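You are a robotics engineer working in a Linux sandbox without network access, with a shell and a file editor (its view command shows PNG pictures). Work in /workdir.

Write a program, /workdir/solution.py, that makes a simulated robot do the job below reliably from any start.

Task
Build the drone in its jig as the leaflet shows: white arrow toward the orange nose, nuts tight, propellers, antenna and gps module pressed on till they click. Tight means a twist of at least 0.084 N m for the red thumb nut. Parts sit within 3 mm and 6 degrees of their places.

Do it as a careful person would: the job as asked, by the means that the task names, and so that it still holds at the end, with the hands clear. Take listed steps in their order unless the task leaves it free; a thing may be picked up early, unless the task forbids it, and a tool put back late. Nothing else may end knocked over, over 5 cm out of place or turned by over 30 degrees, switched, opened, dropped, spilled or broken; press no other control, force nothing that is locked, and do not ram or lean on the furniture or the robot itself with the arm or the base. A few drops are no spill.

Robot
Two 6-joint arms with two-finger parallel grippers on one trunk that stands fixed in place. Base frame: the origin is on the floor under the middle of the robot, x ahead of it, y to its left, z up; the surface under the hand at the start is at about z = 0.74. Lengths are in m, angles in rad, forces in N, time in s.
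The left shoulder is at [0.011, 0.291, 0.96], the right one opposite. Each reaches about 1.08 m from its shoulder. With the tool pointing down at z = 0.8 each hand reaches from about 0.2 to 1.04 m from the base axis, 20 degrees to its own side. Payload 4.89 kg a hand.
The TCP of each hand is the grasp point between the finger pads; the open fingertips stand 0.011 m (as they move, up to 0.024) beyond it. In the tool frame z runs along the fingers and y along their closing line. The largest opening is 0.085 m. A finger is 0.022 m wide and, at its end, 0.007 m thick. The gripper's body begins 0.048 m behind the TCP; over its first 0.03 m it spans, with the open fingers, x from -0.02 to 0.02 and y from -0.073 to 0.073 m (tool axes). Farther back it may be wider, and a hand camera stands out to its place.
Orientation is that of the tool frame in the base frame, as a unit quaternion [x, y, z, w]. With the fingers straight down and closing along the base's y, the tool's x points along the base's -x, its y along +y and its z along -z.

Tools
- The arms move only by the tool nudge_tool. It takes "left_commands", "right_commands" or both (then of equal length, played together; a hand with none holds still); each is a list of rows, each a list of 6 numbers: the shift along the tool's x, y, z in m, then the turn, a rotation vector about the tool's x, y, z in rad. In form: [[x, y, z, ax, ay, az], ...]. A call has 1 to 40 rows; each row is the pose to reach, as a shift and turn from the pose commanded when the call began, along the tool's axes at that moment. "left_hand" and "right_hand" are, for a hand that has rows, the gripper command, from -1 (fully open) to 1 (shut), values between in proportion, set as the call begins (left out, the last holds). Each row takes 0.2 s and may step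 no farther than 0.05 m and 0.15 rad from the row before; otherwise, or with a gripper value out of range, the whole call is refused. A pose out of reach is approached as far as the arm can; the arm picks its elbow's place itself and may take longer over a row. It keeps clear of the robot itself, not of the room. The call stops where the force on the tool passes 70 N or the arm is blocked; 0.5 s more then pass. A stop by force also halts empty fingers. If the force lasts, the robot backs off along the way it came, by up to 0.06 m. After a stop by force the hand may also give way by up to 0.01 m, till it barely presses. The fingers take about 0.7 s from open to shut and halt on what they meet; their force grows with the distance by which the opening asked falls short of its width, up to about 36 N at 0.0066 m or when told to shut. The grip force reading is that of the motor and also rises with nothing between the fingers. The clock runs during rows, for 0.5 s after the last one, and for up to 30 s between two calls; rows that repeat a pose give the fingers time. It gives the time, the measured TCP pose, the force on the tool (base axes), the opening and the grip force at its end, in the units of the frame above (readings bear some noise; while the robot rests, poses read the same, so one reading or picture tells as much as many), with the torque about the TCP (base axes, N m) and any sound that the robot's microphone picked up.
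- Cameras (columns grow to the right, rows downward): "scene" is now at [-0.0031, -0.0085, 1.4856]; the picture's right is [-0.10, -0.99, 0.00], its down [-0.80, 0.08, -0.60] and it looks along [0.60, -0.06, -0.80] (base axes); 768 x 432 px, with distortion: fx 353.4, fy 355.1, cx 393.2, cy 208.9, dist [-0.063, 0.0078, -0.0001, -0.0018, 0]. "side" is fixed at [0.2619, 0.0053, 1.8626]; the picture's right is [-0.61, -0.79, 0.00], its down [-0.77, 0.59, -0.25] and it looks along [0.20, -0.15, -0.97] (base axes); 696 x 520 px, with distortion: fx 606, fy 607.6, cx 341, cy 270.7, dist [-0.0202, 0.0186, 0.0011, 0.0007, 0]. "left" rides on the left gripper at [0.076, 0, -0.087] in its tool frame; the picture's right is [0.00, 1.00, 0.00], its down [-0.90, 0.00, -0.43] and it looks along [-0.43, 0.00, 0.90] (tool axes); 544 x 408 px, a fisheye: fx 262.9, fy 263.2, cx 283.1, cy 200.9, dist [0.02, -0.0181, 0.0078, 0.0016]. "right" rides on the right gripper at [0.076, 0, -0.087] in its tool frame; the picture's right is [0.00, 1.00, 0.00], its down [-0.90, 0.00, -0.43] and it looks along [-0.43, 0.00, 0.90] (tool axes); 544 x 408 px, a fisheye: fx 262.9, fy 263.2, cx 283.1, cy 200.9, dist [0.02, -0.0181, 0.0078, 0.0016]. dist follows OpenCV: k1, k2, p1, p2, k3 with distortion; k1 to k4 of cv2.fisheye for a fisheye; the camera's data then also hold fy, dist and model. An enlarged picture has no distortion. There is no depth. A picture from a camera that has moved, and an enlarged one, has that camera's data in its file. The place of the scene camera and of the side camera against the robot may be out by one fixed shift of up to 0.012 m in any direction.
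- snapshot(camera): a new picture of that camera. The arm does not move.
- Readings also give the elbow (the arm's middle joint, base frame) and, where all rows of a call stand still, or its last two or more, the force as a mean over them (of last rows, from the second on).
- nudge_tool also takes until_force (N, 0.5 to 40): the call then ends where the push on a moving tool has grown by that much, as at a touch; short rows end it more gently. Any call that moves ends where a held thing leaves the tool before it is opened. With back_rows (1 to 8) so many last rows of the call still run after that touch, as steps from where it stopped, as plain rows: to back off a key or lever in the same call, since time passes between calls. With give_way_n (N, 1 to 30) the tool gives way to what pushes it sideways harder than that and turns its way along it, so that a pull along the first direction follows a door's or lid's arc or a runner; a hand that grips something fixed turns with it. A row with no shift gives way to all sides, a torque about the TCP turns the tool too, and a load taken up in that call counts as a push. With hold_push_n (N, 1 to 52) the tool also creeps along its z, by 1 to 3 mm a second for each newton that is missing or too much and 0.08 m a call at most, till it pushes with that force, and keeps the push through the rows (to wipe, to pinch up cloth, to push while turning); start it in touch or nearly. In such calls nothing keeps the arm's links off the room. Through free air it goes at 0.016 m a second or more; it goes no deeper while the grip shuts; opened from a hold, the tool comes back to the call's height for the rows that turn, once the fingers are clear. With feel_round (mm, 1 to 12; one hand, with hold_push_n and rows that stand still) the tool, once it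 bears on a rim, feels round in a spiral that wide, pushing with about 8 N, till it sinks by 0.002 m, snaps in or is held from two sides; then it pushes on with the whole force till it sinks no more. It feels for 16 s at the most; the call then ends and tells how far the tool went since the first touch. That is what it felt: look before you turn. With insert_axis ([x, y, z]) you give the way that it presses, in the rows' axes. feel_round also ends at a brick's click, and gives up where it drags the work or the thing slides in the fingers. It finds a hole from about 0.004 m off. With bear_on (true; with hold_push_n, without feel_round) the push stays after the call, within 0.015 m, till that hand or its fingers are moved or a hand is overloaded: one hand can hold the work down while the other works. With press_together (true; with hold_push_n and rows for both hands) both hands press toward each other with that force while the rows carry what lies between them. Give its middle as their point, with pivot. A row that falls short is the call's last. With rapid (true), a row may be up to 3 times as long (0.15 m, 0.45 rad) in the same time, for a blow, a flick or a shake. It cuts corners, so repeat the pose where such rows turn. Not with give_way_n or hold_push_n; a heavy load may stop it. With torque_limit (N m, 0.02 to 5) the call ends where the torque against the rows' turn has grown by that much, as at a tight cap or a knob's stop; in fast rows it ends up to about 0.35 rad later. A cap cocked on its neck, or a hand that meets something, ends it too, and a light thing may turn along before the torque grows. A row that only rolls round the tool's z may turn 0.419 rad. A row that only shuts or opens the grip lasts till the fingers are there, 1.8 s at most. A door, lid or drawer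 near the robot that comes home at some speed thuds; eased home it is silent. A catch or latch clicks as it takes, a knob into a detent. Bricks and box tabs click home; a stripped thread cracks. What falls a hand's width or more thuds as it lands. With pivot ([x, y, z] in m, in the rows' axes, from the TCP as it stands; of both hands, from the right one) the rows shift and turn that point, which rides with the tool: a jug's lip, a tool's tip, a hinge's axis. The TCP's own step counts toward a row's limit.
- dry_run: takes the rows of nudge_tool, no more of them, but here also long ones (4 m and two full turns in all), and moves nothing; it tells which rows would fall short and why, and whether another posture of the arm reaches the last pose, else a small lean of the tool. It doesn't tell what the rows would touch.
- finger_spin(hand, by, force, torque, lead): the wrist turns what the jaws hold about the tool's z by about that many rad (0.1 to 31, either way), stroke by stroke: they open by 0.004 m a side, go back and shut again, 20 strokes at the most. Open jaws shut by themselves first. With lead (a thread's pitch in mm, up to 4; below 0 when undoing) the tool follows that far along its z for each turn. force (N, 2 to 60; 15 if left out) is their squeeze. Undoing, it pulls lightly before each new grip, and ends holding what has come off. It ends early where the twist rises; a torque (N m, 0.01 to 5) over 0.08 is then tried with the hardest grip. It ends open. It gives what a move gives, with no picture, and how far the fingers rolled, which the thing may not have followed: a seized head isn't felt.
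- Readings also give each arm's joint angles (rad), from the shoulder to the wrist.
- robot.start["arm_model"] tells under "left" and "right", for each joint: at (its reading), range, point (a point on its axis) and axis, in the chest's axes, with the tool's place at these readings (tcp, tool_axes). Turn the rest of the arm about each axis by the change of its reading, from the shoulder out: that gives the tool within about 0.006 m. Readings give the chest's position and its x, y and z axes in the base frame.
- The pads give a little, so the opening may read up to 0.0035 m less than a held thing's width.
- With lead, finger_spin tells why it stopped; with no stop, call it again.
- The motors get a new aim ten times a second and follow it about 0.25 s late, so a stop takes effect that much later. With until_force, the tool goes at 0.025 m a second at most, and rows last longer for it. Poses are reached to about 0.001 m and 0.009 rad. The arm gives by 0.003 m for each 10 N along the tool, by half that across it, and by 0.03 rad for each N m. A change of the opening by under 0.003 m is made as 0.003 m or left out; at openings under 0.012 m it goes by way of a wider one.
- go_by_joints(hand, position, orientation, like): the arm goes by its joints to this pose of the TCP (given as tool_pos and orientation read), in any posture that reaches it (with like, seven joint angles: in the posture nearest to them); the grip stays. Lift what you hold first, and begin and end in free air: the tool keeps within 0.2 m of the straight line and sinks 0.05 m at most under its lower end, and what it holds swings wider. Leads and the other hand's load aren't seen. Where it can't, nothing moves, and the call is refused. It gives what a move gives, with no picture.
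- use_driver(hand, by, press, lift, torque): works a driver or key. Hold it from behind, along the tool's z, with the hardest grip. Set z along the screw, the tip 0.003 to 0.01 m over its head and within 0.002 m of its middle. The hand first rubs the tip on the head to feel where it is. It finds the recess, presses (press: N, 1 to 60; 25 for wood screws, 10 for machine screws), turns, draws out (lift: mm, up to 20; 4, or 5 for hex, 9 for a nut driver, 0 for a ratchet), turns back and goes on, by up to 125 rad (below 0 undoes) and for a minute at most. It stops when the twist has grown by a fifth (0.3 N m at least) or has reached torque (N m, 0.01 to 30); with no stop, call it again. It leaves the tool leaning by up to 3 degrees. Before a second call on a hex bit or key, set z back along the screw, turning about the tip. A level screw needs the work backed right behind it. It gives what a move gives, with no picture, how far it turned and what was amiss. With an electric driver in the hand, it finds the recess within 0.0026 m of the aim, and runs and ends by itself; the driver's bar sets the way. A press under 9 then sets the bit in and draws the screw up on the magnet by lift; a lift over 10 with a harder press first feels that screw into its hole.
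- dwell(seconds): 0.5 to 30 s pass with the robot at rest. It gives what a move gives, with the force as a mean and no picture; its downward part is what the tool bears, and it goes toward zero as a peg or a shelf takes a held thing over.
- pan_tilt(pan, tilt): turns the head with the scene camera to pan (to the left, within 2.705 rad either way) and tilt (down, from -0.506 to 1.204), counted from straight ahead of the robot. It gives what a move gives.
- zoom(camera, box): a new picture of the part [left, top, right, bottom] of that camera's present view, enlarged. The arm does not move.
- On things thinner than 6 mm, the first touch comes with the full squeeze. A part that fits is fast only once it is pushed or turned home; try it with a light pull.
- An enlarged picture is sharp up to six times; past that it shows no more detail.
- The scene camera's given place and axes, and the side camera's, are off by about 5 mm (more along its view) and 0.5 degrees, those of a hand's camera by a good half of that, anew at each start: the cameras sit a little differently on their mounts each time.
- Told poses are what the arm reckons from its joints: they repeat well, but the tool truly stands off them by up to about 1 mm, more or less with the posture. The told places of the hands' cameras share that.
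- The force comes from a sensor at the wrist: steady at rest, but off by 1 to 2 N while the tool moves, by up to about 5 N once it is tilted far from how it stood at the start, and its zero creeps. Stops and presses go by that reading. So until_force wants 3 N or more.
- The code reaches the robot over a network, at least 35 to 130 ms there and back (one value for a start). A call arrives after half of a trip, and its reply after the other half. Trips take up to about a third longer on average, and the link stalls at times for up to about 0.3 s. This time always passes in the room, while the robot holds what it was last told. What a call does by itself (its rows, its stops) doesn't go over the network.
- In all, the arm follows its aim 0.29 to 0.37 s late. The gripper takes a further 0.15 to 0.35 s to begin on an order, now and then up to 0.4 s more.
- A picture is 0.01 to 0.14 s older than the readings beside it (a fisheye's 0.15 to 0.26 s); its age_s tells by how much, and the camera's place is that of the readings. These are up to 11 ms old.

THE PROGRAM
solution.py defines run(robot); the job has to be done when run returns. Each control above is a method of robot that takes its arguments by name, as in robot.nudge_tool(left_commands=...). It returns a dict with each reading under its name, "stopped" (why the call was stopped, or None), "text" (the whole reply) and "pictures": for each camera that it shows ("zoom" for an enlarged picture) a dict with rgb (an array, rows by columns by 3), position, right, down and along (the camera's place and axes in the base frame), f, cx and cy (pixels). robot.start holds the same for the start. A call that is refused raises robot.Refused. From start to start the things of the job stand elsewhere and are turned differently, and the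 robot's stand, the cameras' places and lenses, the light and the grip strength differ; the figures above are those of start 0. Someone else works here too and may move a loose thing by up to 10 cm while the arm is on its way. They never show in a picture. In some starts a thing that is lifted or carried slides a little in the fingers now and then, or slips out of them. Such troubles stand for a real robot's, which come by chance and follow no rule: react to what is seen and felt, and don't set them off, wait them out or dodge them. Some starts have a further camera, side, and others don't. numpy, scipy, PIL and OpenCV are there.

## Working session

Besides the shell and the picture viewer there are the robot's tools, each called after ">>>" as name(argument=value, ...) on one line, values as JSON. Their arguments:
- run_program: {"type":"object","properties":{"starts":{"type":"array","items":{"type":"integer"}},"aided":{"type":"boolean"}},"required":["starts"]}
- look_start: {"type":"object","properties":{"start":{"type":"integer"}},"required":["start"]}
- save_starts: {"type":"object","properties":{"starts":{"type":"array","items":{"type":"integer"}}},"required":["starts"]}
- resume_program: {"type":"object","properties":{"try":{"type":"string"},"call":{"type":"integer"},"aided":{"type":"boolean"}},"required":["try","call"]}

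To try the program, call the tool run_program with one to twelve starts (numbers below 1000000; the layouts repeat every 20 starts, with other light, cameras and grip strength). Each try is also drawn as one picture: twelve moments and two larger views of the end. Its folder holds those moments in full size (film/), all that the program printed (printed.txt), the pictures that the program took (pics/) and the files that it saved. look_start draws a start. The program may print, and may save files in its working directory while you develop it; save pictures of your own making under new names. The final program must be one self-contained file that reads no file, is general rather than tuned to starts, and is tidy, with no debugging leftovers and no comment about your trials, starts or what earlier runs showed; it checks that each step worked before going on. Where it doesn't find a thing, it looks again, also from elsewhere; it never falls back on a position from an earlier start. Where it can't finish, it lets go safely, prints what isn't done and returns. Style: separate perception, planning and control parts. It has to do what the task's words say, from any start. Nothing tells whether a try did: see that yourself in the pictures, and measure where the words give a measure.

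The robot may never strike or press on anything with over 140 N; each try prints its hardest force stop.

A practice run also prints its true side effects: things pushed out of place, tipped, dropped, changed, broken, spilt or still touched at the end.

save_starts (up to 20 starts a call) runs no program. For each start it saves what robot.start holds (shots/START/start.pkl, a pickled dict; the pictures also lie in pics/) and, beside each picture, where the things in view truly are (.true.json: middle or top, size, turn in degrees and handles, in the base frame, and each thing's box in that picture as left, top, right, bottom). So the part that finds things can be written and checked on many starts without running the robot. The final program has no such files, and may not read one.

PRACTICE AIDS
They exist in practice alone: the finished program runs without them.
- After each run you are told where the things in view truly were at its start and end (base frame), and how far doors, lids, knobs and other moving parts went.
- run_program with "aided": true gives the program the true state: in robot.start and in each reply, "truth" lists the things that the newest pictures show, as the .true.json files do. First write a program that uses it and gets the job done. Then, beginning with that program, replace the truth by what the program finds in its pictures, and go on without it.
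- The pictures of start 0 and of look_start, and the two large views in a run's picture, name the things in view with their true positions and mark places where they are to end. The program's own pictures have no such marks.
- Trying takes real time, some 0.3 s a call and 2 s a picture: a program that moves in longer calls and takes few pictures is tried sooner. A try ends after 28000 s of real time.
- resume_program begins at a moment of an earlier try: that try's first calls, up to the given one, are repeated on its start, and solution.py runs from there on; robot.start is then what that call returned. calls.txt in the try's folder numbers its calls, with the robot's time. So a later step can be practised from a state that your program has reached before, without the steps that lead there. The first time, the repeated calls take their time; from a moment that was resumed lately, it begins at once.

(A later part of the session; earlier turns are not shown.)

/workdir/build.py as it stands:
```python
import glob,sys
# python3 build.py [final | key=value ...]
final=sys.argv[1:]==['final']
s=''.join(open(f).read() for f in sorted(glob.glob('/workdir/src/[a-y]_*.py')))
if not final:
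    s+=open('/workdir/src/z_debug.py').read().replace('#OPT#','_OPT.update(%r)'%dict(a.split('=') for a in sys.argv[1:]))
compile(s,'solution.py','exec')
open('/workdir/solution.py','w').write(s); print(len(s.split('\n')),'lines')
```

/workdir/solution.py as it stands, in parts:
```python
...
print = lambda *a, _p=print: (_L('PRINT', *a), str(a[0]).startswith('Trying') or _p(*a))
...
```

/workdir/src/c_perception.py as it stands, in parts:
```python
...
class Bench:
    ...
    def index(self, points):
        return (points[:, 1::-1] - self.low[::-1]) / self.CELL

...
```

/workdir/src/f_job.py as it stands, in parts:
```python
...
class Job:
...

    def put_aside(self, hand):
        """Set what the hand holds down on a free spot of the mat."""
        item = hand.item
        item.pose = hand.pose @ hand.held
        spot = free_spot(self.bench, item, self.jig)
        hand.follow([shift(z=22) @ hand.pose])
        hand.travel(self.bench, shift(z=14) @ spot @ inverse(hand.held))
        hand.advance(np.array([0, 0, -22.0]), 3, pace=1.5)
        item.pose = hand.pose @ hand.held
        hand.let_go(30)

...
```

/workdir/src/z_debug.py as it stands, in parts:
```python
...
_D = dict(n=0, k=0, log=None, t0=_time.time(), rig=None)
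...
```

>>> run_program(starts=[7])

```text
start 7: the program crashed; ended at 2 s after 1 calls; force stops 0; side effects: none; picture: runs/014_start7/film.png
truly, at the start (base frame, m): motor arm middle [0.621, 0.296, 0.762], turned -63.0 degrees; motor arm middle [0.633, 0.098, 0.762], turned 40.0 degrees; motor arm middle [0.766, 0.243, 0.766], turned 8.0 degrees; motor arm middle [0.922, 0.484, 0.756], turned 177.0 degrees; silver clamp plate middle [0.91, -0.15, 0.76], turned -90.0 degrees; blue speed controller middle [0.737, -0.132, 0.754], turned -90.0 degrees; green flight controller middle [0.728, -0.197, 0.754], turned 127.0 degrees; orange camera pod middle [0.818, -0.148, 0.762], turned -90.0 degrees; teal tail mount middle [0.814, -0.25, 0.762], turned -90.0 degrees; top plate middle [0.91, -0.252, 0.762], turned -90.0 degrees; red thumb nut middle [0.789, -0.042, 0.755], turned -164.0 degrees; red thumb nut middle [0.672, -0.088, 0.755], turned -111.0 degrees; red thumb nut middle [0.653, 0.013, 0.755], turned 56.0 degrees; red thumb nut middle [0.639, -0.297, 0.755], turned 121.0 degrees; white gps module middle [0.733, -0.268, 0.757], turned -90.0 degrees; push-in antenna middle [0.67, -0.342, 0.784], turned -90.0 degrees
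truly, at the end (base frame, m): motor arm middle [0.621, 0.296, 0.762], turned -63.0 degrees; motor arm middle [0.633, 0.098, 0.762], turned 40.0 degrees; motor arm middle [0.766, 0.243, 0.766], turned 8.0 degrees; motor arm middle [0.922, 0.484, 0.756], turned 177.0 degrees; silver clamp plate middle [0.91, -0.15, 0.76], turned -90.0 degrees; blue speed controller middle [0.737, -0.132, 0.754], turned -90.0 degrees; green flight controller middle [0.728, -0.197, 0.754], turned 127.0 degrees; orange camera pod middle [0.818, -0.148, 0.762], turned -90.0 degrees; teal tail mount middle [0.814, -0.25, 0.762], turned -90.0 degrees; top plate middle [0.91, -0.252, 0.762], turned -90.0 degrees; red thumb nut middle [0.789, -0.042, 0.755], turned -164.0 degrees; red thumb nut middle [0.672, -0.088, 0.755], turned -111.0 degrees; red thumb nut middle [0.653, 0.013, 0.755], turned 56.0 degrees; red thumb nut middle [0.639, -0.297, 0.755], turned 121.0 degrees; white gps module middle [0.733, -0.268, 0.757], turned -90.0 degrees; push-in antenna middle [0.67, -0.342, 0.784], turned -90.0 degrees
nd)
    ~~~~~~~~~~~~~~^^^^^^
  File "solution.py", line 1476, in make_room
    self.park(other)
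    ~~~~~~~~~^^^^^^^
  File "solution.py", line 1471, in park
    hand.travel(self.bench, aside)
    ~~~~~~~~~~~^^^^^^^^^^^^^^^^^^^
  File "solution.py", line 1369, in travel
    self.follow(route(bench, bench.heights([self.item]), here, target, turn, points), opening)
    ~~~~~~~~~~~^^^^^^^^^^^^^^^^^^^^^^^^^^^^^^^^^^^^^^^^^^^^^^^^^^^^^^^^^^^^^^^^^^^^^^^^^^^^^^^
  File "solution.py", line 1356, in follow
    reply = self.play(poses[:count], opening, rapid=True)
  File "solution.py", line 1347, in play
    return self.nudge(rows.tolist(), opening, **options)
           ~~~~~~~~~~^^^^^^^^^^^^^^^^^^^^^^^^^^^^^^^^^^^
  File "solution.py", line 1342, in nudge
    return self.rig.call("nudge_tool", **{f"{self.name}_commands": rows}, **options)
           ~~~~~~~~~~~~~^^^^^^^^^^^^^^^^^^^^^^^^^^^^^^^^^^^^^^^^^^^^^^^^^^^^^^^^^^^^
  File "solution.py", line 1803, in _rcall
    _L(f"t{r['clock']:.0f} {h.name[0]} {_who()} r{len(rows)} {o or ''} -> {_show(h.pose)} F{h.force.round(1).tolist()} w{h.opening:.1f}", ('STOP ' + r['stopped'].replace('stopped in ', '').replace('the force on the tool changed by as much as was asked', 'touch').split('; the commanded')[0][:150]) if r['stopped'] else '')
    ~~^^^^^^^^^^^^^^^^^^^^^^^^^^^^^^^^^^^^^^^^^^^^^^^^^^^^^^^^^^^^^^^^^^^^^^^^^^^^^^^^^^^^^^^^^^^^^^^^^^^^^^^^^^^^^^^^^^^^^^^^^^^^^^^^^^^^^^^^^^^^^^^^^^^^^^^^^^^^^^^^^^^^^^^^^^^^^^^^^^^^^^^^^^^^^^^^^^^^^^^^^^^^^^^^^^^^^^^^^^^^^^^^^^^^^^^^^^^^^^^^^^^^^^^^^^^^^^^^^^^^^^^^^^^^^^^^^^^^^^^^^^^^^^^^^^^^^^^^^^^^^^^^^^^^^^^^^^^^
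  File "solution.py", line 1785, in _L
    print(f"[{_D['n']}]", *a, file=_D['log'], flush=True)
    ~~~~~^^^^^^^^^^^^^^^^^^^^^^^^^^^^^^^^^^^^^^^^^^^^^^^^
TypeError: <lambda>() got an unexpected keyword argument 'file'

During handling of the above exception, another exception occurred:

Traceback (most recent call last):
  File "solution.py", line 1889, in run
    _L(_tb.format_exc()); print(_tb.format_exc()[-120:])
    ~~^^^^^^^^^^^^^^^^^^
  File "solution.py", line 1785, in _L
    print(f"[{_D['n']}]", *a, file=_D['log'], flush=True)
    ~~~~~^^^^^^^^^^^^^^^^^^^^^^^^^^^^^^^^^^^^^^^^^^^^^^^^
TypeError: <lambda>() got an unexpected keyword argument 'file'
```

```bash
cd /workdir; cat > dev/sm.py <<'E'
# summary of runs: python3 dev/sm.py 015 [full]
import glob,sys,re
for d in sorted(glob.glob(f'/workdir/runs/{sys.argv[1]}*'),key=lambda d:int(d.split('start')[1])):
    try: L=open(d+'/log.txt').read().split('\n')
    except FileNotFoundError: print(d,'no log'); continue
    out=[]
    for i,l in enumerate(L):
        n=l[1:l.index(']')] if l.startswith('[') and ']' in l else ''
        if '] === ' in l:
            m=re.search(r'=== (\w)\w* ?(\w)?\w* (left|right)',l); nm=l.split('=== ')[1].split(' ')
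            out.append({'motor':'a','clamp':'C','speed':'E','flight':'F','camera':'P','tail':'T','top':'O','thumb':'n','gps':'G','antenna':'A','pink':'p','yellow':'y'}[nm[0]])
        elif 'MISHAP' in l: out.append(f' <{n}:'+l.split('MISHAP ')[1].replace('the ','').replace('stopped in ','').split(';')[0][:70]+'> ')
        elif 'lower ' in l and 'False' in l: out.append(f'[{n}:gap{l.split()[-1]}]')
        elif 'feel_round<' in l: out.append('~')
        elif 'put_aside' in l and 'advance' in l: out.append('_')
        elif 'Traceback' in l: out.append(f' CRASH@{n} '+[x for x in L[i:] if x and not x.startswith((' ','['))][0][:100])
        elif 'PRINT' in l and 'Trying' not in l: out.append(' '+l.split('PRINT ')[1][:40])
        elif '] END' in l: out.append(' '+l.split('END ')[1])
    print(d.split('/')[-1],''.join(out))
E
python3 dev/sm.py 014
```

```text
014_start7 
```

```bash
cd /workdir; python3 - <<'E'
s=open('src/z_debug.py').read()
s=s.replace("""    print(f"[{_D['n']}]", *a, file=_D['log'], flush=True)""","""    _D['log'].write(f"[{_D['n']}] " + ' '.join(map(str, a)) + '\\n'); _D['log'].flush()""")
open('src/z_debug.py','w').write(s)
E
python3 build.py skip="thumb nut"
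```

```text
1891 lines
```

>>> run_program(starts=[1,2,3,4,5,6,7,8,9,10,11,19])

```text
start 1: the program ran to its end; ended at 54 s after 41 calls; force stops 0; side effects: none; picture: runs/015_start1/film.png
truly, at the start (base frame, m): motor arm middle [0.716, 0.011, 0.766], turned -6.0 degrees; motor arm middle [0.745, 0.138, 0.771], turned 90.0 degrees; motor arm middle [0.799, 0.188, 0.766], turned -89.0 degrees; motor arm middle [0.915, 0.169, 0.766], turned 156.0 degrees; silver clamp plate middle [0.91, -0.25, 0.76], turned -90.0 degrees; blue speed controller middle [0.712, -0.208, 0.754], turned 145.0 degrees; green flight controller middle [0.733, -0.305, 0.754], turned -90.0 degrees; orange camera pod middle [0.818, -0.248, 0.762], turned -90.0 degrees; teal tail mount middle [0.815, -0.35, 0.762], turned -90.0 degrees; top plate middle [0.91, -0.352, 0.762], turned -90.0 degrees; red thumb nut middle [0.794, -0.131, 0.755], turned 156.0 degrees; red thumb nut middle [0.692, -0.362, 0.755], turned 140.0 degrees; red thumb nut middle [0.675, -0.33, 0.755], turned 79.0 degrees; red thumb nut middle [0.645, -0.28, 0.755], turned -64.0 degrees; white gps module middle [0.733, -0.368, 0.757], turned -90.0 degrees; push-in antenna middle [0.67, -0.442, 0.784], turned -90.0 degrees
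truly, at the end (base frame, m): motor arm middle [0.716, 0.011, 0.766], turned -6.0 degrees; motor arm middle [0.745, 0.138, 0.771], turned 90.0 degrees; motor arm middle [0.799, 0.188, 0.766], turned -89.0 degrees; motor arm middle [0.915, 0.169, 0.766], turned 156.0 degrees; silver clamp plate middle [0.91, -0.25, 0.76], turned -90.0 degrees; blue speed controller middle [0.712, -0.208, 0.754], turned 145.0 degrees; green flight controller middle [0.733, -0.305, 0.754], turned -90.0 degrees; orange camera pod middle [0.818, -0.248, 0.762], turned -90.0 degrees; teal tail mount middle [0.815, -0.35, 0.762], turned -90.0 degrees; top plate middle [0.91, -0.352, 0.762], turned -90.0 degrees; red thumb nut middle [0.794, -0.131, 0.755], turned 156.0 degrees; red thumb nut middle [0.692, -0.362, 0.755], turned 140.0 degrees; red thumb nut middle [0.675, -0.33, 0.755], turned 79.0 degrees; red thumb nut middle [0.645, -0.28, 0.755], turned -64.0 degrees; white gps module middle [0.733, -0.368, 0.757], turned -90.0 degrees; push-in antenna middle [0.67, -0.442, 0.784], turned -90.0 degrees
Giving up: too many mishaps in a row. Not mounted: motor arm, motor arm, motor arm, motor arm, clamp plate, speed controller, flight controller, camera pod, tail mount, top plate, thumb nut, thumb nut, thumb nut, thumb nut, gps module, antenna, pink propeller, yellow propeller, pink propeller, yellow propeller.

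start 2: the program ran to its end; ended at 388 s after 254 calls; force stops 0; side effects: none; picture: runs/015_start2/film.png
truly, at the start (base frame, m): motor arm middle [0.549, 0.213, 0.764], turned 18.0 degrees; motor arm middle [0.573, 0.341, 0.766], turned -133.0 degrees; motor arm middle [0.72, 0.288, 0.771], turned 90.0 degrees; motor arm middle [0.804, 0.286, 0.771], turned 57.0 degrees; silver clamp plate middle [0.81, -0.1, 0.76], turned -90.0 degrees; blue speed controller middle [0.637, -0.082, 0.754], turned -90.0 degrees; green flight controller middle [0.596, -0.153, 0.754], turned -55.0 degrees; orange camera pod middle [0.718, -0.098, 0.762], turned -90.0 degrees; teal tail mount middle [0.715, -0.2, 0.762], turned 16.0 degrees; top plate middle [0.81, -0.202, 0.762], turned -90.0 degrees; red thumb nut middle [0.609, -0.02, 0.755], turned -101.0 degrees; red thumb nut middle [0.558, -0.254, 0.755], turned -34.0 degrees; red thumb nut middle [0.57, 0.015, 0.755], turned -130.0 degrees; red thumb nut middle [0.603, 0.01, 0.755], turned -108.0 degrees; white gps module middle [0.614, -0.24, 0.757], turned -44.0 degrees; push-in antenna middle [0.57, -0.292, 0.784], turned -90.0 degrees
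truly, at the end (base frame, m): motor arm middle [0.742, 0.034, 0.771], turned -45.0 degrees; motor arm middle [0.629, 0.252, 0.769], turned -118.0 degrees; motor arm middle [0.741, 0.127, 0.771], turned 45.0 degrees; motor arm middle [0.648, 0.127, 0.771], turned 135.0 degrees; silver clamp plate middle [0.81, -0.1, 0.76], turned -90.0 degrees; blue speed controller middle [0.637, -0.082, 0.754], turned -90.0 degrees; green flight controller middle [0.596, -0.153, 0.754], turned -55.0 degrees; orange camera pod middle [0.718, -0.098, 0.762], turned -90.0 degrees; teal tail mount middle [0.715, -0.2, 0.762], turned 16.0 degrees; top plate middle [0.81, -0.202, 0.762], turned -90.0 degrees; red thumb nut middle [0.582, -0.114, 0.755], turned -97.0 degrees; red thumb nut middle [0.558, -0.254, 0.755], turned -34.0 degrees; red thumb nut middle [0.57, 0.015, 0.755], turned -130.0 degrees; red thumb nut middle [0.571, -0.022, 0.755], turned -110.0 degrees; white gps module middle [0.614, -0.24, 0.757], turned -44.0 degrees; push-in antenna middle [0.57, -0.292, 0.784], turned -90.0 degrees
Giving up: too many mishaps in a row. Not mounted: motor arm, clamp plate, speed controller, flight controller, camera pod, tail mount, top plate, thumb nut, thumb nut, thumb nut, thumb nut, gps module, antenna, pink propeller, yellow propeller, pink propeller, yellow propeller.

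start 3: the program ran to its end; ended at 669 s after 454 calls; force stops 0; side effects: none; picture: runs/015_start3/film.png
truly, at the start (base frame, m): motor arm middle [0.57, 0.138, 0.771], turned 90.0 degrees; motor arm middle [0.591, -0.071, 0.766], turned 82.0 degrees; motor arm middle [0.686, 0.19, 0.766], turned -45.0 degrees; motor arm middle [0.767, 0.026, 0.766], turned -147.0 degrees; silver clamp plate middle [0.81, -0.25, 0.76], turned -90.0 degrees; blue speed controller middle [0.626, -0.225, 0.754], turned -169.0 degrees; green flight controller middle [0.617, -0.321, 0.754], turned -68.0 degrees; orange camera pod middle [0.73, -0.213, 0.762], turned -91.0 degrees; teal tail mount middle [0.715, -0.35, 0.762], turned -90.0 degrees; top plate middle [0.81, -0.352, 0.762], turned -90.0 degrees; red thumb nut middle [0.685, 0.009, 0.755], turned -84.0 degrees; red thumb nut middle [0.542, -0.14, 0.755], turned -120.0 degrees; red thumb nut middle [0.595, -0.158, 0.755], turned 112.0 degrees; red thumb nut middle [0.56, -0.369, 0.755], turned -90.0 degrees; white gps module middle [0.6, -0.389, 0.757], turned -156.0 degrees; push-in antenna middle [0.57, -0.442, 0.784], turned -90.0 degrees
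truly, at the end (base frame, m): motor arm middle [0.649, -0.025, 0.771], turned 137.0 degrees; motor arm middle [0.742, -0.117, 0.771], turned -46.0 degrees; motor arm middle [0.649, -0.116, 0.771], turned -135.0 degrees; motor arm middle [0.742, -0.022, 0.771], turned 47.0 degrees; silver clamp plate middle [0.695, -0.07, 0.769], turned -90.0 degrees; blue speed controller middle [0.7, -0.07, 0.775], turned -90.0 degrees; green flight controller middle [0.696, -0.07, 0.784], turned -90.0 degrees; orange camera pod middle [0.649, -0.07, 0.782], turned -90.0 degrees; teal tail mount middle [0.739, -0.07, 0.782], turned -90.0 degrees; top plate middle [0.696, -0.07, 0.798], turned -90.0 degrees; red thumb nut middle [0.685, 0.009, 0.755], turned -84.0 degrees; red thumb nut middle [0.542, -0.14, 0.755], turned -120.0 degrees; red thumb nut middle [0.587, -0.163, 0.755], turned 112.0 degrees; red thumb nut middle [0.56, -0.369, 0.755], turned -90.0 degrees; white gps module middle [0.696, -0.07, 0.805], turned 180.0 degrees; push-in antenna middle [0.749, -0.07, 0.812], turned -90.0 degrees
Giving up: too many mishaps in a row. Not mounted: thumb nut, thumb nut, thumb nut, thumb nut, yellow propeller.

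start 4: the program ran to its end; ended at 36 s after 32 calls; force stops 0; side effects: none; picture: runs/015_start4/film.png
truly, at the start (base frame, m): motor arm middle [0.682, 0.112, 0.771], turned -108.0 degrees; motor arm middle [0.751, 0.118, 0.771], turned -79.0 degrees; motor arm middle [0.82, 0.188, 0.771], turned 90.0 degrees; motor arm middle [0.951, 0.246, 0.76], turned 30.0 degrees; silver clamp plate middle [0.91, -0.2, 0.76], turned -90.0 degrees; blue speed controller middle [0.737, -0.182, 0.754], turned -90.0 degrees; green flight controller middle [0.733, -0.255, 0.754], turned -90.0 degrees; orange camera pod middle [0.818, -0.198, 0.762], turned -90.0 degrees; teal tail mount middle [0.814, -0.3, 0.762], turned -90.0 degrees; top plate middle [0.91, -0.302, 0.762], turned -90.0 degrees; red thumb nut middle [0.675, 0.001, 0.755], turned -142.0 degrees; red thumb nut middle [0.668, -0.308, 0.755], turned -106.0 degrees; red thumb nut middle [0.702, -0.077, 0.755], turned 95.0 degrees; red thumb nut middle [0.692, -0.275, 0.755], turned 20.0 degrees; white gps module middle [0.767, -0.332, 0.757], turned 29.0 degrees; push-in antenna middle [0.67, -0.392, 0.784], turned -90.0 degrees
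truly, at the end (base frame, m): motor arm middle [0.682, 0.112, 0.771], turned -108.0 degrees; motor arm middle [0.751, 0.118, 0.771], turned -79.0 degrees; motor arm middle [0.82, 0.188, 0.771], turned 90.0 degrees; motor arm middle [0.951, 0.246, 0.76], turned 30.0 degrees; silver clamp plate middle [0.91, -0.2, 0.76], turned -90.0 degrees; blue speed controller middle [0.737, -0.182, 0.754], turned -90.0 degrees; green flight controller middle [0.733, -0.255, 0.754], turned -90.0 degrees; orange camera pod middle [0.818, -0.198, 0.762], turned -90.0 degrees; teal tail mount middle [0.814, -0.3, 0.762], turned -90.0 degrees; top plate middle [0.91, -0.302, 0.762], turned -90.0 degrees; red thumb nut middle [0.675, 0.001, 0.755], turned -142.0 degrees; red thumb nut middle [0.668, -0.308, 0.755], turned -106.0 degrees; red thumb nut middle [0.702, -0.077, 0.755], turned 95.0 degrees; red thumb nut middle [0.692, -0.275, 0.755], turned 20.0 degrees; white gps module middle [0.767, -0.332, 0.757], turned 29.0 degrees; push-in antenna middle [0.67, -0.392, 0.784], turned -90.0 degrees
Giving up: too many mishaps in a row. Not mounted: motor arm, motor arm, motor arm, motor arm, clamp plate, speed controller, flight controller, camera pod, tail mount, top plate, thumb nut, thumb nut, thumb nut, thumb nut, gps module, antenna, pink propeller, yellow propeller, pink propeller, yellow propeller.
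 line 1361, in follow
    raise Mishap(f"the {self.name} hand fell short")
<run_path>.Mishap: the right hand fell short

start 5: the program ran to its end; ended at 516 s after 354 calls; force stops 0; side effects: none; picture: runs/015_start5/film.png
truly, at the start (base frame, m): motor arm middle [0.48, 0.263, 0.762], turned 57.0 degrees; motor arm middle [0.645, 0.238, 0.771], turned 55.0 degrees; motor arm middle [0.524, 0.073, 0.766], turned 22.0 degrees; motor arm middle [0.734, 0.125, 0.766], turned -100.0 degrees; silver clamp plate middle [0.76, -0.1, 0.76], turned -90.0 degrees; blue speed controller middle [0.59, -0.051, 0.754], turned -93.0 degrees; green flight controller middle [0.583, -0.155, 0.754], turned -90.0 degrees; orange camera pod middle [0.668, -0.098, 0.762], turned -90.0 degrees; teal tail mount middle [0.664, -0.2, 0.762], turned -90.0 degrees; top plate middle [0.76, -0.202, 0.762], turned -90.0 degrees; red thumb nut middle [0.653, 0.143, 0.755], turned -46.0 degrees; red thumb nut middle [0.559, 0.193, 0.755], turned -76.0 degrees; red thumb nut middle [0.522, -0.199, 0.755], turned -146.0 degrees; red thumb nut middle [0.506, -0.043, 0.755], turned -80.0 degrees; white gps module middle [0.838, -0.249, 0.747], turned 75.0 degrees; push-in antenna middle [0.52, -0.292, 0.784], turned -90.0 degrees
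truly, at the end (base frame, m): motor arm middle [0.597, 0.033, 0.771], turned -135.0 degrees; motor arm middle [0.597, 0.125, 0.771], turned 135.0 degrees; motor arm middle [0.692, 0.033, 0.771], turned -44.0 degrees; motor arm middle [0.69, 0.126, 0.771], turned 46.0 degrees; silver clamp plate middle [0.645, 0.079, 0.769], turned -90.0 degrees; blue speed controller middle [0.649, 0.079, 0.775], turned -90.0 degrees; green flight controller middle [0.645, 0.079, 0.784], turned -90.0 degrees; orange camera pod middle [0.597, 0.08, 0.782], turned -90.0 degrees; teal tail mount middle [0.688, 0.079, 0.782], turned -90.0 degrees; top plate middle [0.645, 0.08, 0.798], turned -90.0 degrees; red thumb nut middle [0.653, 0.143, 0.755], turned -46.0 degrees; red thumb nut middle [0.559, 0.193, 0.755], turned -76.0 degrees; red thumb nut middle [0.522, -0.199, 0.755], turned -146.0 degrees; red thumb nut middle [0.506, -0.043, 0.755], turned -80.0 degrees; white gps module middle [0.838, -0.249, 0.747], turned 75.0 degrees; push-in antenna middle [0.52, -0.292, 0.784], turned -90.0 degrees
Giving up: too many mishaps in a row. Not mounted: thumb nut, thumb nut, thumb nut, thumb nut, gps module, antenna, pink propeller, yellow propeller, pink propeller, yellow propeller.

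start 6: the program ran to its end; ended at 680 s after 433 calls; force stops 0; side effects: none; picture: runs/015_start6/film.png
truly, at the start (base frame, m): motor arm middle [0.537, 0.089, 0.762], turned -17.0 degrees; motor arm middle [0.551, 0.234, 0.766], turned -59.0 degrees; motor arm middle [0.705, 0.14, 0.771], turned 98.0 degrees; motor arm middle [0.821, 0.214, 0.766], turned 143.0 degrees; silver clamp plate middle [0.81, -0.2, 0.76], turned -90.0 degrees; blue speed controller middle [0.64, -0.134, 0.754], turned 138.0 degrees; green flight controller middle [0.633, -0.255, 0.754], turned -90.0 degrees; orange camera pod middle [0.718, -0.198, 0.762], turned -90.0 degrees; teal tail mount middle [0.714, -0.3, 0.762], turned -90.0 degrees; top plate middle [0.81, -0.302, 0.762], turned -90.0 degrees; red thumb nut middle [0.567, -0.105, 0.755], turned 71.0 degrees; red thumb nut middle [0.638, 0.073, 0.755], turned 131.0 degrees; red thumb nut middle [0.579, -0.041, 0.755], turned 130.0 degrees; red thumb nut middle [0.583, -0.239, 0.755], turned -161.0 degrees; white gps module middle [0.659, -0.306, 0.757], turned -90.0 degrees; push-in antenna middle [0.57, -0.392, 0.784], turned -90.0 degrees
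truly, at the end (base frame, m): motor arm middle [0.742, -0.066, 0.771], turned -44.0 degrees; motor arm middle [0.741, 0.027, 0.771], turned 44.0 degrees; motor arm middle [0.649, -0.067, 0.771], turned -135.0 degrees; motor arm middle [0.649, 0.026, 0.771], turned 135.0 degrees; silver clamp plate middle [0.695, -0.019, 0.769], turned -89.0 degrees; blue speed controller middle [0.699, -0.02, 0.775], turned -89.0 degrees; green flight controller middle [0.695, -0.02, 0.784], turned -89.0 degrees; orange camera pod middle [0.648, -0.02, 0.782], turned -90.0 degrees; teal tail mount middle [0.739, -0.019, 0.782], turned -89.0 degrees; top plate middle [0.696, -0.02, 0.798], turned -89.0 degrees; red thumb nut middle [0.567, -0.105, 0.755], turned 71.0 degrees; red thumb nut middle [0.623, 0.102, 0.755], turned 129.0 degrees; red thumb nut middle [0.579, -0.041, 0.755], turned 130.0 degrees; red thumb nut middle [0.583, -0.239, 0.755], turned -161.0 degrees; white gps module middle [0.696, -0.02, 0.804], turned -90.0 degrees; push-in antenna middle [0.748, -0.019, 0.812], turned -89.0 degrees
The drone is built.

start 7: the program ran to its end; ended at 36 s after 32 calls; force stops 0; side effects: none; picture: runs/015_start7/film.png
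truly, at the start (base frame, m): motor arm middle [0.621, 0.296, 0.762], turned -63.0 degrees; motor arm middle [0.633, 0.098, 0.762], turned 40.0 degrees; motor arm middle [0.766, 0.243, 0.766], turned 8.0 degrees; motor arm middle [0.922, 0.484, 0.756], turned 177.0 degrees; silver clamp plate middle [0.91, -0.15, 0.76], turned -90.0 degrees; blue speed controller middle [0.737, -0.132, 0.754], turned -90.0 degrees; green flight controller middle [0.728, -0.197, 0.754], turned 127.0 degrees; orange camera pod middle [0.818, -0.148, 0.762], turned -90.0 degrees; teal tail mount middle [0.814, -0.25, 0.762], turned -90.0 degrees; top plate middle [0.91, -0.252, 0.762], turned -90.0 degrees; red thumb nut middle [0.789, -0.042, 0.755], turned -164.0 degrees; red thumb nut middle [0.672, -0.088, 0.755], turned -111.0 degrees; red thumb nut middle [0.653, 0.013, 0.755], turned 56.0 degrees; red thumb nut middle [0.639, -0.297, 0.755], turned 121.0 degrees; white gps module middle [0.733, -0.268, 0.757], turned -90.0 degrees; push-in antenna middle [0.67, -0.342, 0.784], turned -90.0 degrees
truly, at the end (base frame, m): motor arm middle [0.621, 0.296, 0.762], turned -63.0 degrees; motor arm middle [0.633, 0.098, 0.762], turned 40.0 degrees; motor arm middle [0.766, 0.243, 0.766], turned 8.0 degrees; motor arm middle [0.922, 0.484, 0.756], turned 177.0 degrees; silver clamp plate middle [0.91, -0.15, 0.76], turned -90.0 degrees; blue speed controller middle [0.737, -0.132, 0.754], turned -90.0 degrees; green flight controller middle [0.728, -0.197, 0.754], turned 127.0 degrees; orange camera pod middle [0.818, -0.148, 0.762], turned -90.0 degrees; teal tail mount middle [0.814, -0.25, 0.762], turned -90.0 degrees; top plate middle [0.91, -0.252, 0.762], turned -90.0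 degrees; red thumb nut middle [0.789, -0.042, 0.755], turned -164.0 degrees; red thumb nut middle [0.672, -0.088, 0.755], turned -111.0 degrees; red thumb nut middle [0.653, 0.013, 0.755], turned 56.0 degrees; red thumb nut middle [0.639, -0.297, 0.755], turned 121.0 degrees; white gps module middle [0.733, -0.268, 0.757], turned -90.0 degrees; push-in antenna middle [0.67, -0.342, 0.784], turned -90.0 degrees
Giving up: too many mishaps in a row. Not mounted: motor arm, motor arm, motor arm, motor arm, clamp plate, speed controller, flight controller, camera pod, tail mount, top plate, thumb nut, thumb nut, thumb nut, thumb nut, gps module, antenna, pink propeller, yellow propeller, pink propeller, yellow propeller.
 line 1361, in follow
    raise Mishap(f"the {self.name} hand fell short")
<run_path>.Mishap: the right hand fell short

start 8: the program ran to its end; ended at 38 s after 32 calls; force stops 0; side effects: none; picture: runs/015_start8/film.png
truly, at the start (base frame, m): motor arm middle [0.701, 0.242, 0.771], turned 111.0 degrees; motor arm middle [0.67, 0.087, 0.766], turned 62.0 degrees; motor arm middle [0.824, 0.149, 0.766], turned 116.0 degrees; motor arm middle [0.953, 0.17, 0.766], turned 93.0 degrees; silver clamp plate middle [0.91, -0.15, 0.76], turned -90.0 degrees; blue speed controller middle [0.751, -0.117, 0.754], turned -120.0 degrees; green flight controller middle [0.742, -0.185, 0.754], turned 171.0 degrees; orange camera pod middle [0.818, -0.148, 0.762], turned -90.0 degrees; teal tail mount middle [0.814, -0.25, 0.762], turned -90.0 degrees; top plate middle [0.91, -0.252, 0.762], turned -90.0 degrees; red thumb nut middle [0.665, -0.034, 0.755], turned 124.0 degrees; red thumb nut middle [0.689, -0.204, 0.755],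 turned -118.0 degrees; red thumb nut middle [0.733, -0.061, 0.755], turned 164.0 degrees; red thumb nut middle [0.658, -0.22, 0.755], turned -12.0 degrees; white gps module middle [0.754, -0.25, 0.757], turned 8.0 degrees; push-in antenna middle [0.67, -0.342, 0.784], turned -90.0 degrees
truly, at the end (base frame, m): motor arm middle [0.701, 0.242, 0.771], turned 111.0 degrees; motor arm middle [0.67, 0.087, 0.766], turned 62.0 degrees; motor arm middle [0.824, 0.149, 0.766], turned 116.0 degrees; motor arm middle [0.953, 0.17, 0.766], turned 93.0 degrees; silver clamp plate middle [0.91, -0.15, 0.76], turned -90.0 degrees; blue speed controller middle [0.751, -0.117, 0.754], turned -120.0 degrees; green flight controller middle [0.742, -0.185, 0.754], turned 171.0 degrees; orange camera pod middle [0.818, -0.148, 0.762], turned -90.0 degrees; teal tail mount middle [0.814, -0.25, 0.762], turned -90.0 degrees; top plate middle [0.91, -0.252, 0.762], turned -90.0 degrees; red thumb nut middle [0.665, -0.034, 0.755], turned 124.0 degrees; red thumb nut middle [0.689, -0.204, 0.755], turned -118.0 degrees; red thumb nut middle [0.733, -0.061, 0.755], turned 164.0 degrees; red thumb nut middle [0.658, -0.22, 0.755], turned -12.0 degrees; white gps module middle [0.754, -0.25, 0.757], turned 8.0 degrees; push-in antenna middle [0.67, -0.342, 0.784], turned -90.0 degrees
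Giving up: too many mishaps in a row. Not mounted: motor arm, motor arm, motor arm, motor arm, clamp plate, speed controller, flight controller, camera pod, tail mount, top plate, thumb nut, thumb nut, thumb nut, thumb nut, gps module, antenna, pink propeller, yellow propeller, pink propeller, yellow propeller.
 line 1361, in follow
    raise Mishap(f"the {self.name} hand fell short")
<run_path>.Mishap: the right hand fell short

start 9: the program ran to its end; ended at 40 s after 32 calls; force stops 0; side effects: none; picture: runs/015_start9/film.png
truly, at the start (base frame, m): motor arm middle [0.638, 0.211, 0.766], turned -86.0 degrees; motor arm middle [0.756, 0.235, 0.771], turned 106.0 degrees; motor arm middle [0.82, 0.238, 0.771], turned 90.0 degrees; motor arm middle [0.915, 0.189, 0.766], turned 54.0 degrees; silver clamp plate middle [0.91, -0.15, 0.76], turned -90.0 degrees; blue speed controller middle [0.722, -0.143, 0.754], turned -162.0 degrees; green flight controller middle [0.733, -0.205, 0.754], turned -90.0 degrees; orange camera pod middle [0.813, -0.131, 0.762], turned -1.0 degrees; teal tail mount middle [0.793, -0.209, 0.762], turned 91.0 degrees; top plate middle [0.91, -0.252, 0.762], turned -90.0 degrees; red thumb nut middle [0.684, 0.035, 0.755], turned -41.0 degrees; red thumb nut middle [0.641, -0.269, 0.755], turned 161.0 degrees; red thumb nut middle [0.797, 0.093, 0.755], turned 85.0 degrees; red thumb nut middle [0.692, -0.211, 0.755], turned 75.0 degrees; white gps module middle [0.715, -0.27, 0.757], turned -114.0 degrees; push-in antenna middle [0.67, -0.342, 0.784], turned -90.0 degrees
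truly, at the end (base frame, m): motor arm middle [0.638, 0.211, 0.766], turned -86.0 degrees; motor arm middle [0.756, 0.235, 0.771], turned 106.0 degrees; motor arm middle [0.82, 0.238, 0.771], turned 90.0 degrees; motor arm middle [0.915, 0.189, 0.766], turned 54.0 degrees; silver clamp plate middle [0.91, -0.15, 0.76], turned -90.0 degrees; blue speed controller middle [0.722, -0.143, 0.754], turned -162.0 degrees; green flight controller middle [0.733, -0.205, 0.754], turned -90.0 degrees; orange camera pod middle [0.813, -0.131, 0.762], turned -1.0 degrees; teal tail mount middle [0.793, -0.209, 0.762], turned 91.0 degrees; top plate middle [0.91, -0.252, 0.762], turned -90.0 degrees; red thumb nut middle [0.684, 0.035, 0.755], turned -41.0 degrees; red thumb nut middle [0.641, -0.269, 0.755], turned 161.0 degrees; red thumb nut middle [0.797, 0.093, 0.755], turned 85.0 degrees; red thumb nut middle [0.692, -0.211, 0.755], turned 75.0 degrees; white gps module middle [0.715, -0.27, 0.757], turned -114.0 degrees; push-in antenna middle [0.67, -0.342, 0.784], turned -90.0 degrees
Giving up: too many mishaps in a row. Not mounted: motor arm, motor arm, motor arm, motor arm, clamp plate, speed controller, flight controller, camera pod, tail mount, top plate, thumb nut, thumb nut, thumb nut, thumb nut, gps module, antenna, pink propeller, yellow propeller, pink propeller, yellow propeller.
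, line 1361, in follow
    raise Mishap(f"the {self.name} hand fell short")
<run_path>.Mishap: the left hand fell short

start 10: the program ran to its end; ended at 517 s after 331 calls; force stops 0; side effects: none; picture: runs/015_start10/film.png
truly, at the start (base frame, m): motor arm middle [0.56, 0.01, 0.766], turned -35.0 degrees; motor arm middle [0.663, 0.122, 0.771], turned -101.0 degrees; motor arm middle [0.72, 0.138, 0.771], turned 90.0 degrees; motor arm middle [0.805, 0.105, 0.771], turned 35.0 degrees; silver clamp plate middle [0.81, -0.25, 0.76], turned -90.0 degrees; blue speed controller middle [0.605, -0.207, 0.754], turned 103.0 degrees; green flight controller middle [0.597, -0.297, 0.754], turned 65.0 degrees; orange camera pod middle [0.718, -0.248, 0.762], turned -90.0 degrees; teal tail mount middle [0.71, -0.354, 0.762], turned 86.0 degrees; top plate middle [0.81, -0.352, 0.762], turned -90.0 degrees; red thumb nut middle [0.576, -0.097, 0.755], turned -44.0 degrees; red thumb nut middle [0.548, -0.236, 0.755], turned -171.0 degrees; red thumb nut middle [0.544, -0.278, 0.755], turned -36.0 degrees; red thumb nut middle [0.564, -0.129, 0.755], turned 81.0 degrees; white gps module middle [0.599, -0.529, 0.747], turned 170.0 degrees; push-in antenna middle [0.57, -0.442, 0.784], turned -90.0 degrees
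truly, at the end (base frame, m): motor arm middle [0.742, -0.024, 0.771], turned 45.0 degrees; motor arm middle [0.648, -0.116, 0.771], turned -135.0 degrees; motor arm middle [0.741, -0.117, 0.771], turned -45.0 degrees; motor arm middle [0.649, -0.024, 0.771], turned 135.0 degrees; silver clamp plate middle [0.695, -0.07, 0.769], turned -91.0 degrees; blue speed controller middle [0.699, -0.071, 0.775], turned -90.0 degrees; green flight controller middle [0.695, -0.071, 0.784], turned -91.0 degrees; orange camera pod middle [0.647, -0.07, 0.782], turned -91.0 degrees; teal tail mount middle [0.738, -0.07, 0.782], turned -90.0 degrees; top plate middle [0.694, -0.07, 0.798], turned -90.0 degrees; red thumb nut middle [0.576, -0.097, 0.755], turned -44.0 degrees; red thumb nut middle [0.548, -0.236, 0.755], turned -171.0 degrees; red thumb nut middle [0.544, -0.278, 0.755], turned -35.0 degrees; red thumb nut middle [0.564, -0.129, 0.755], turned 81.0 degrees; white gps module middle [0.599, -0.529, 0.747], turned 170.0 degrees; push-in antenna middle [0.57, -0.442, 0.784], turned -90.0 degrees
Giving up: too many mishaps in a row. Not mounted: thumb nut, thumb nut, thumb nut, thumb nut, gps module, antenna, pink propeller, yellow propeller, pink propeller, yellow propeller.

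start 11: the program ran to its end; ended at 386 s after 256 calls; force stops 0; side effects: none; picture: runs/015_start11/film.png
truly, at the start (base frame, m): motor arm middle [0.62, 0.188, 0.771], turned 90.0 degrees; motor arm middle [0.697, 0.164, 0.771], turned -128.0 degrees; motor arm middle [0.6, 0.036, 0.766], turned 67.0 degrees; motor arm middle [0.887, -0.078, 0.766], turned 115.0 degrees; silver clamp plate middle [0.86, -0.2, 0.76], turned -90.0 degrees; blue speed controller middle [0.655, -0.315, 0.754], turned -97.0 degrees; green flight controller middle [0.674, -0.227, 0.754], turned -59.0 degrees; orange camera pod middle [0.768, -0.198, 0.762], turned -90.0 degrees; teal tail mount middle [0.776, -0.293, 0.762], turned 83.0 degrees; top plate middle [0.86, -0.302, 0.762], turned -90.0 degrees; red thumb nut middle [0.642, -0.102, 0.755], turned -35.0 degrees; red thumb nut middle [0.6, -0.1, 0.755], turned 71.0 degrees; red thumb nut middle [0.588, -0.296, 0.755], turned 118.0 degrees; red thumb nut middle [0.675, -0.077, 0.755], turned 151.0 degrees; white gps module middle [0.67, -0.463, 0.755], turned -23.0 degrees; push-in antenna middle [0.62, -0.392, 0.784], turned -90.0 degrees
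truly, at the end (base frame, m): motor arm middle [0.792, 0.027, 0.771], turned 45.0 degrees; motor arm middle [0.699, -0.067, 0.771], turned -135.0 degrees; motor arm middle [0.791, -0.067, 0.771], turned -45.0 degrees; motor arm middle [0.699, 0.027, 0.771], turned 134.0 degrees; silver clamp plate middle [0.745, -0.02, 0.769], turned -90.0 degrees; blue speed controller middle [0.749, -0.02, 0.775], turned -90.0 degrees; green flight controller middle [0.745, -0.02, 0.784], turned -90.0 degrees; orange camera pod middle [0.698, -0.02, 0.782], turned -90.0 degrees; teal tail mount middle [0.788, -0.02, 0.782], turned -90.0 degrees; top plate middle [0.745, -0.021, 0.798], turned -90.0 degrees; red thumb nut middle [0.634, -0.11, 0.755], turned -21.0 degrees; red thumb nut middle [0.6, -0.1, 0.755], turned 71.0 degrees; red thumb nut middle [0.588, -0.296, 0.755], turned 118.0 degrees; red thumb nut middle [0.662, -0.136, 0.755], turned 155.0 degrees; white gps module middle [0.67, -0.463, 0.755], turned -22.0 degrees; push-in antenna middle [0.62, -0.392, 0.784], turned -90.0 degrees
Giving up: too many mishaps in a row. Not mounted: thumb nut, thumb nut, thumb nut, thumb nut, gps module, antenna, pink propeller, yellow propeller, pink propeller, yellow propeller.

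start 19: the program ran to its end; ended at 471 s after 297 calls; force stops 0; side effects: none; picture: runs/015_start19/film.png
truly, at the start (base frame, m): motor arm middle [0.545, 0.079, 0.766], turned -1.0 degrees; motor arm middle [0.529, 0.174, 0.771], turned -49.0 degrees; motor arm middle [0.671, 0.135, 0.766], turned 173.0 degrees; motor arm middle [0.79, 0.04, 0.766], turned 99.0 degrees; silver clamp plate middle [0.76, -0.2, 0.76], turned -90.0 degrees; blue speed controller middle [0.571, -0.148, 0.754], turned 0.0 degrees; green flight controller middle [0.844, -0.334, 0.744], turned -107.0 degrees; orange camera pod middle [0.662, -0.138, 0.762], turned 113.0 degrees; teal tail mount middle [0.664, -0.3, 0.762], turned -90.0 degrees; top plate middle [0.76, -0.302, 0.762], turned -90.0 degrees; red thumb nut middle [0.54, -0.271, 0.755], turned -80.0 degrees; red thumb nut middle [0.494, -0.218, 0.755], turned 117.0 degrees; red thumb nut middle [0.505, -0.134, 0.755], turned 170.0 degrees; red thumb nut middle [0.516, -0.178, 0.755], turned 131.0 degrees; white gps module middle [0.596, -0.261, 0.757], turned 118.0 degrees; push-in antenna middle [0.52, -0.392, 0.784], turned -90.0 degrees
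truly, at the end (base frame, m): motor arm middle [0.691, 0.027, 0.771], turned 45.0 degrees; motor arm middle [0.599, 0.027, 0.771], turned 134.0 degrees; motor arm middle [0.671, 0.135, 0.766], turned 173.0 degrees; motor arm middle [0.691, -0.066, 0.771], turned -46.0 degrees; silver clamp plate middle [0.76, -0.2, 0.76], turned -90.0 degrees; blue speed controller middle [0.576, -0.171, 0.754], turned 1.0 degrees; green flight controller middle [0.844, -0.334, 0.744], turned -107.0 degrees; orange camera pod middle [0.662, -0.138, 0.762], turned 113.0 degrees; teal tail mount middle [0.664, -0.3, 0.762], turned -90.0 degrees; top plate middle [0.76, -0.302, 0.762], turned -90.0 degrees; red thumb nut middle [0.54, -0.271, 0.755], turned -80.0 degrees; red thumb nut middle [0.494, -0.218, 0.755], turned 117.0 degrees; red thumb nut middle [0.505, -0.134, 0.755], turned 170.0 degrees; red thumb nut middle [0.516, -0.178, 0.755], turned 131.0 degrees; white gps module middle [0.596, -0.261, 0.757], turned 118.0 degrees; push-in antenna middle [0.52, -0.392, 0.784], turned -90.0 degrees
Giving up: too many mishaps in a row. Not mounted: motor arm, clamp plate, speed controller, flight controller, camera pod, tail mount, top plate, thumb nut, thumb nut, thumb nut, thumb nut, gps module, antenna, pink propeller, yellow propeller, pink propeller, yellow propeller.
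```

```bash
cd /workdir; python3 dev/sm.py 015
```

```text
015_start1  <13:left hand fell short>  <14:left hand fell short>  <15:left hand fell short>  <16:left hand fell short>  <37:left hand fell short>  <38:left hand fell short>  <39:left hand fell short>  <40:left hand fell short>  <40:too many mishaps in a row>  Giving up: too many mishaps in a row. No cpu 2 real 108
015_start2 aaan <83:fingers met something on their way to thumb nut> n_n_a <126:left hand was stopped: row 6 (left hand): held thing left tool> a <141:no motor arm is within reach> a <152:no motor arm is within reach> n_a <175:no motor arm is within reach> n <187:thumb nut has moved> a <197:no motor arm is within reach> a <208:motor arm isn't where it was seen> a <219:no motor arm is within reach> a <230:no motor arm is within reach> a <241:no motor arm is within reach> a <252:motor arm isn't where it was seen>  <252:too many mishaps in a row>  Giving up: too many mishaps in a row. No cpu 36 real 827
015_start3 aaan_a <106:left hand was stopped: row 7 (left hand): held thing left tool> n_n_a[158:gap2.2]CEFTPOGA[312:gap12.9]yppy <385:no yellow propeller is within reach> y <396:yellow propeller isn't where it was seen> y <410:right hand fell short>  <411:right hand fell short> y <422:no yellow propeller is within reach> y <433:no yellow propeller is within reach>  <441:no yellow propeller is seen> y <452:no yellow propeller is within reach>  <452:too many mishaps in a row>  Giving up: too many mishaps in a row. No cpu 26 real 1389
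015_start4  <13:left hand fell short>  <14:left hand fell short>  <15:left hand fell short>  <16:left hand fell short>  <28:right hand fell short>  <29:right hand fell short>  <30:right hand fell short>  <31:right hand fell short>  <31:too many mishaps in a row>  Giving up: too many mishaps in a row. No <32:right hand fell short>  CRASH@32 <run_path>.Mishap: the right hand fell short  line 1361, in follow cpu 2 real 80
015_start5 aaa[81:gap3.9]~[89:gap4.0]~[96:gap4.0]~[104:gap4.3] <105:motor arm doesn't go on> _aaCEFTPO[267:gap10.6]G <281:gps module isn't where it was seen> G <291:gps module isn't where it was seen> G <301:gps module isn't where it was seen> G <312:gps module isn't where it was seen> G <322:gps module isn't where it was seen> G <332:gps module isn't where it was seen> G <342:gps module isn't where it was seen> G <352:gps module isn't where it was seen>  <352:too many mishaps in a row>  Giving up: too many mishaps in a row. No cpu 24 real 1145
015_start6 aaE_a <80:fingers met something on their way to motor arm> a[104:gap2.8]~[111:gap2.8]~[119:gap2.9]~[126:gap3.0] <127:motor arm doesn't go on> _an_aCEFTP[280:gap21.8]~OGAypp <405:no yellow propeller is seen> y The drone is built. cpu 25 real 1524
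015_start7  <13:left hand fell short>  <14:left hand fell short>  <15:left hand fell short>  <16:left hand fell short>  <17:left hand fell short>  <18:left hand fell short>  <19:left hand fell short>  <31:right hand fell short>  <31:too many mishaps in a row>  Giving up: too many mishaps in a row. No <32:right hand fell short>  CRASH@32 <run_path>.Mishap: the right hand fell short  line 1361, in follow cpu 2 real 72
015_start8  <13:left hand fell short>  <14:left hand fell short>  <15:left hand fell short>  <16:left hand fell short>  <17:left hand fell short>  <18:left hand fell short>  <19:left hand fell short>  <31:right hand fell short>  <31:too many mishaps in a row>  Giving up: too many mishaps in a row. No <32:right hand fell short>  CRASH@32 <run_path>.Mishap: the right hand fell short  line 1361, in follow cpu 2 real 99
015_start9  <13:right hand fell short>  <14:right hand fell short>  <15:right hand fell short>  <16:right hand fell short>  <28:left hand fell short>  <29:left hand fell short>  <30:left hand fell short>  <31:left hand fell short>  <31:too many mishaps in a row>  Giving up: too many mishaps in a row. No <32:left hand fell short>  CRASH@32 <run_path>.Mishap: the left hand fell short , line 1361, in follow cpu 2 real 77
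015_start10 aaa[78:gap2.4]~[86:gap2.3]~[94:gap2.1]~[102:gap2.1] <103:motor arm doesn't go on> _a[135:gap29.8]aCEF[216:gap9.8]PTOG <282:gps module isn't where it was seen> G <292:gps module isn't where it was seen>  <294:left hand fell short> G <303:gps module isn't where it was seen> G <313:no gps module is within reach> G <322:right hand fell short>  <323:right hand fell short>  <330:no gps module is within reach>  <330:too many mishaps in a row>  Giving up: too many mishaps in a row. No cpu 24 real 1243
015_start11 aaan_n_aCEFPTOG <230:right hand fell short>  <231:right hand fell short>  <232:right hand fell short>  <233:right hand fell short> G <243:gps module isn't where it was seen> G <253:right hand fell short>  <254:right hand fell short>  <255:right hand fell short>  <255:too many mishaps in a row>  Giving up: too many mishaps in a row. No cpu 16 real 917
015_start19 aaa <71:fingers met something on their way to motor arm> a[96:gap2.5]~[103:gap2.9]~[111:gap2.7]~[118:gap2.6] <119:motor arm doesn't go on> _aE_a <175:fingers met something on their way to motor arm> a <192:fingers met something on their way to motor arm> a <209:fingers met something on their way to motor arm> a <226:fingers met something on their way to motor arm> a <243:fingers met something on their way to motor arm> a <260:fingers met something on their way to motor arm> a <277:fingers met something on their way to motor arm> a <294:fingers met something on their way to motor arm>  <294:too many mishaps in a row>  Giving up: too many mishaps in a row. No cpu 39 real 950
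```

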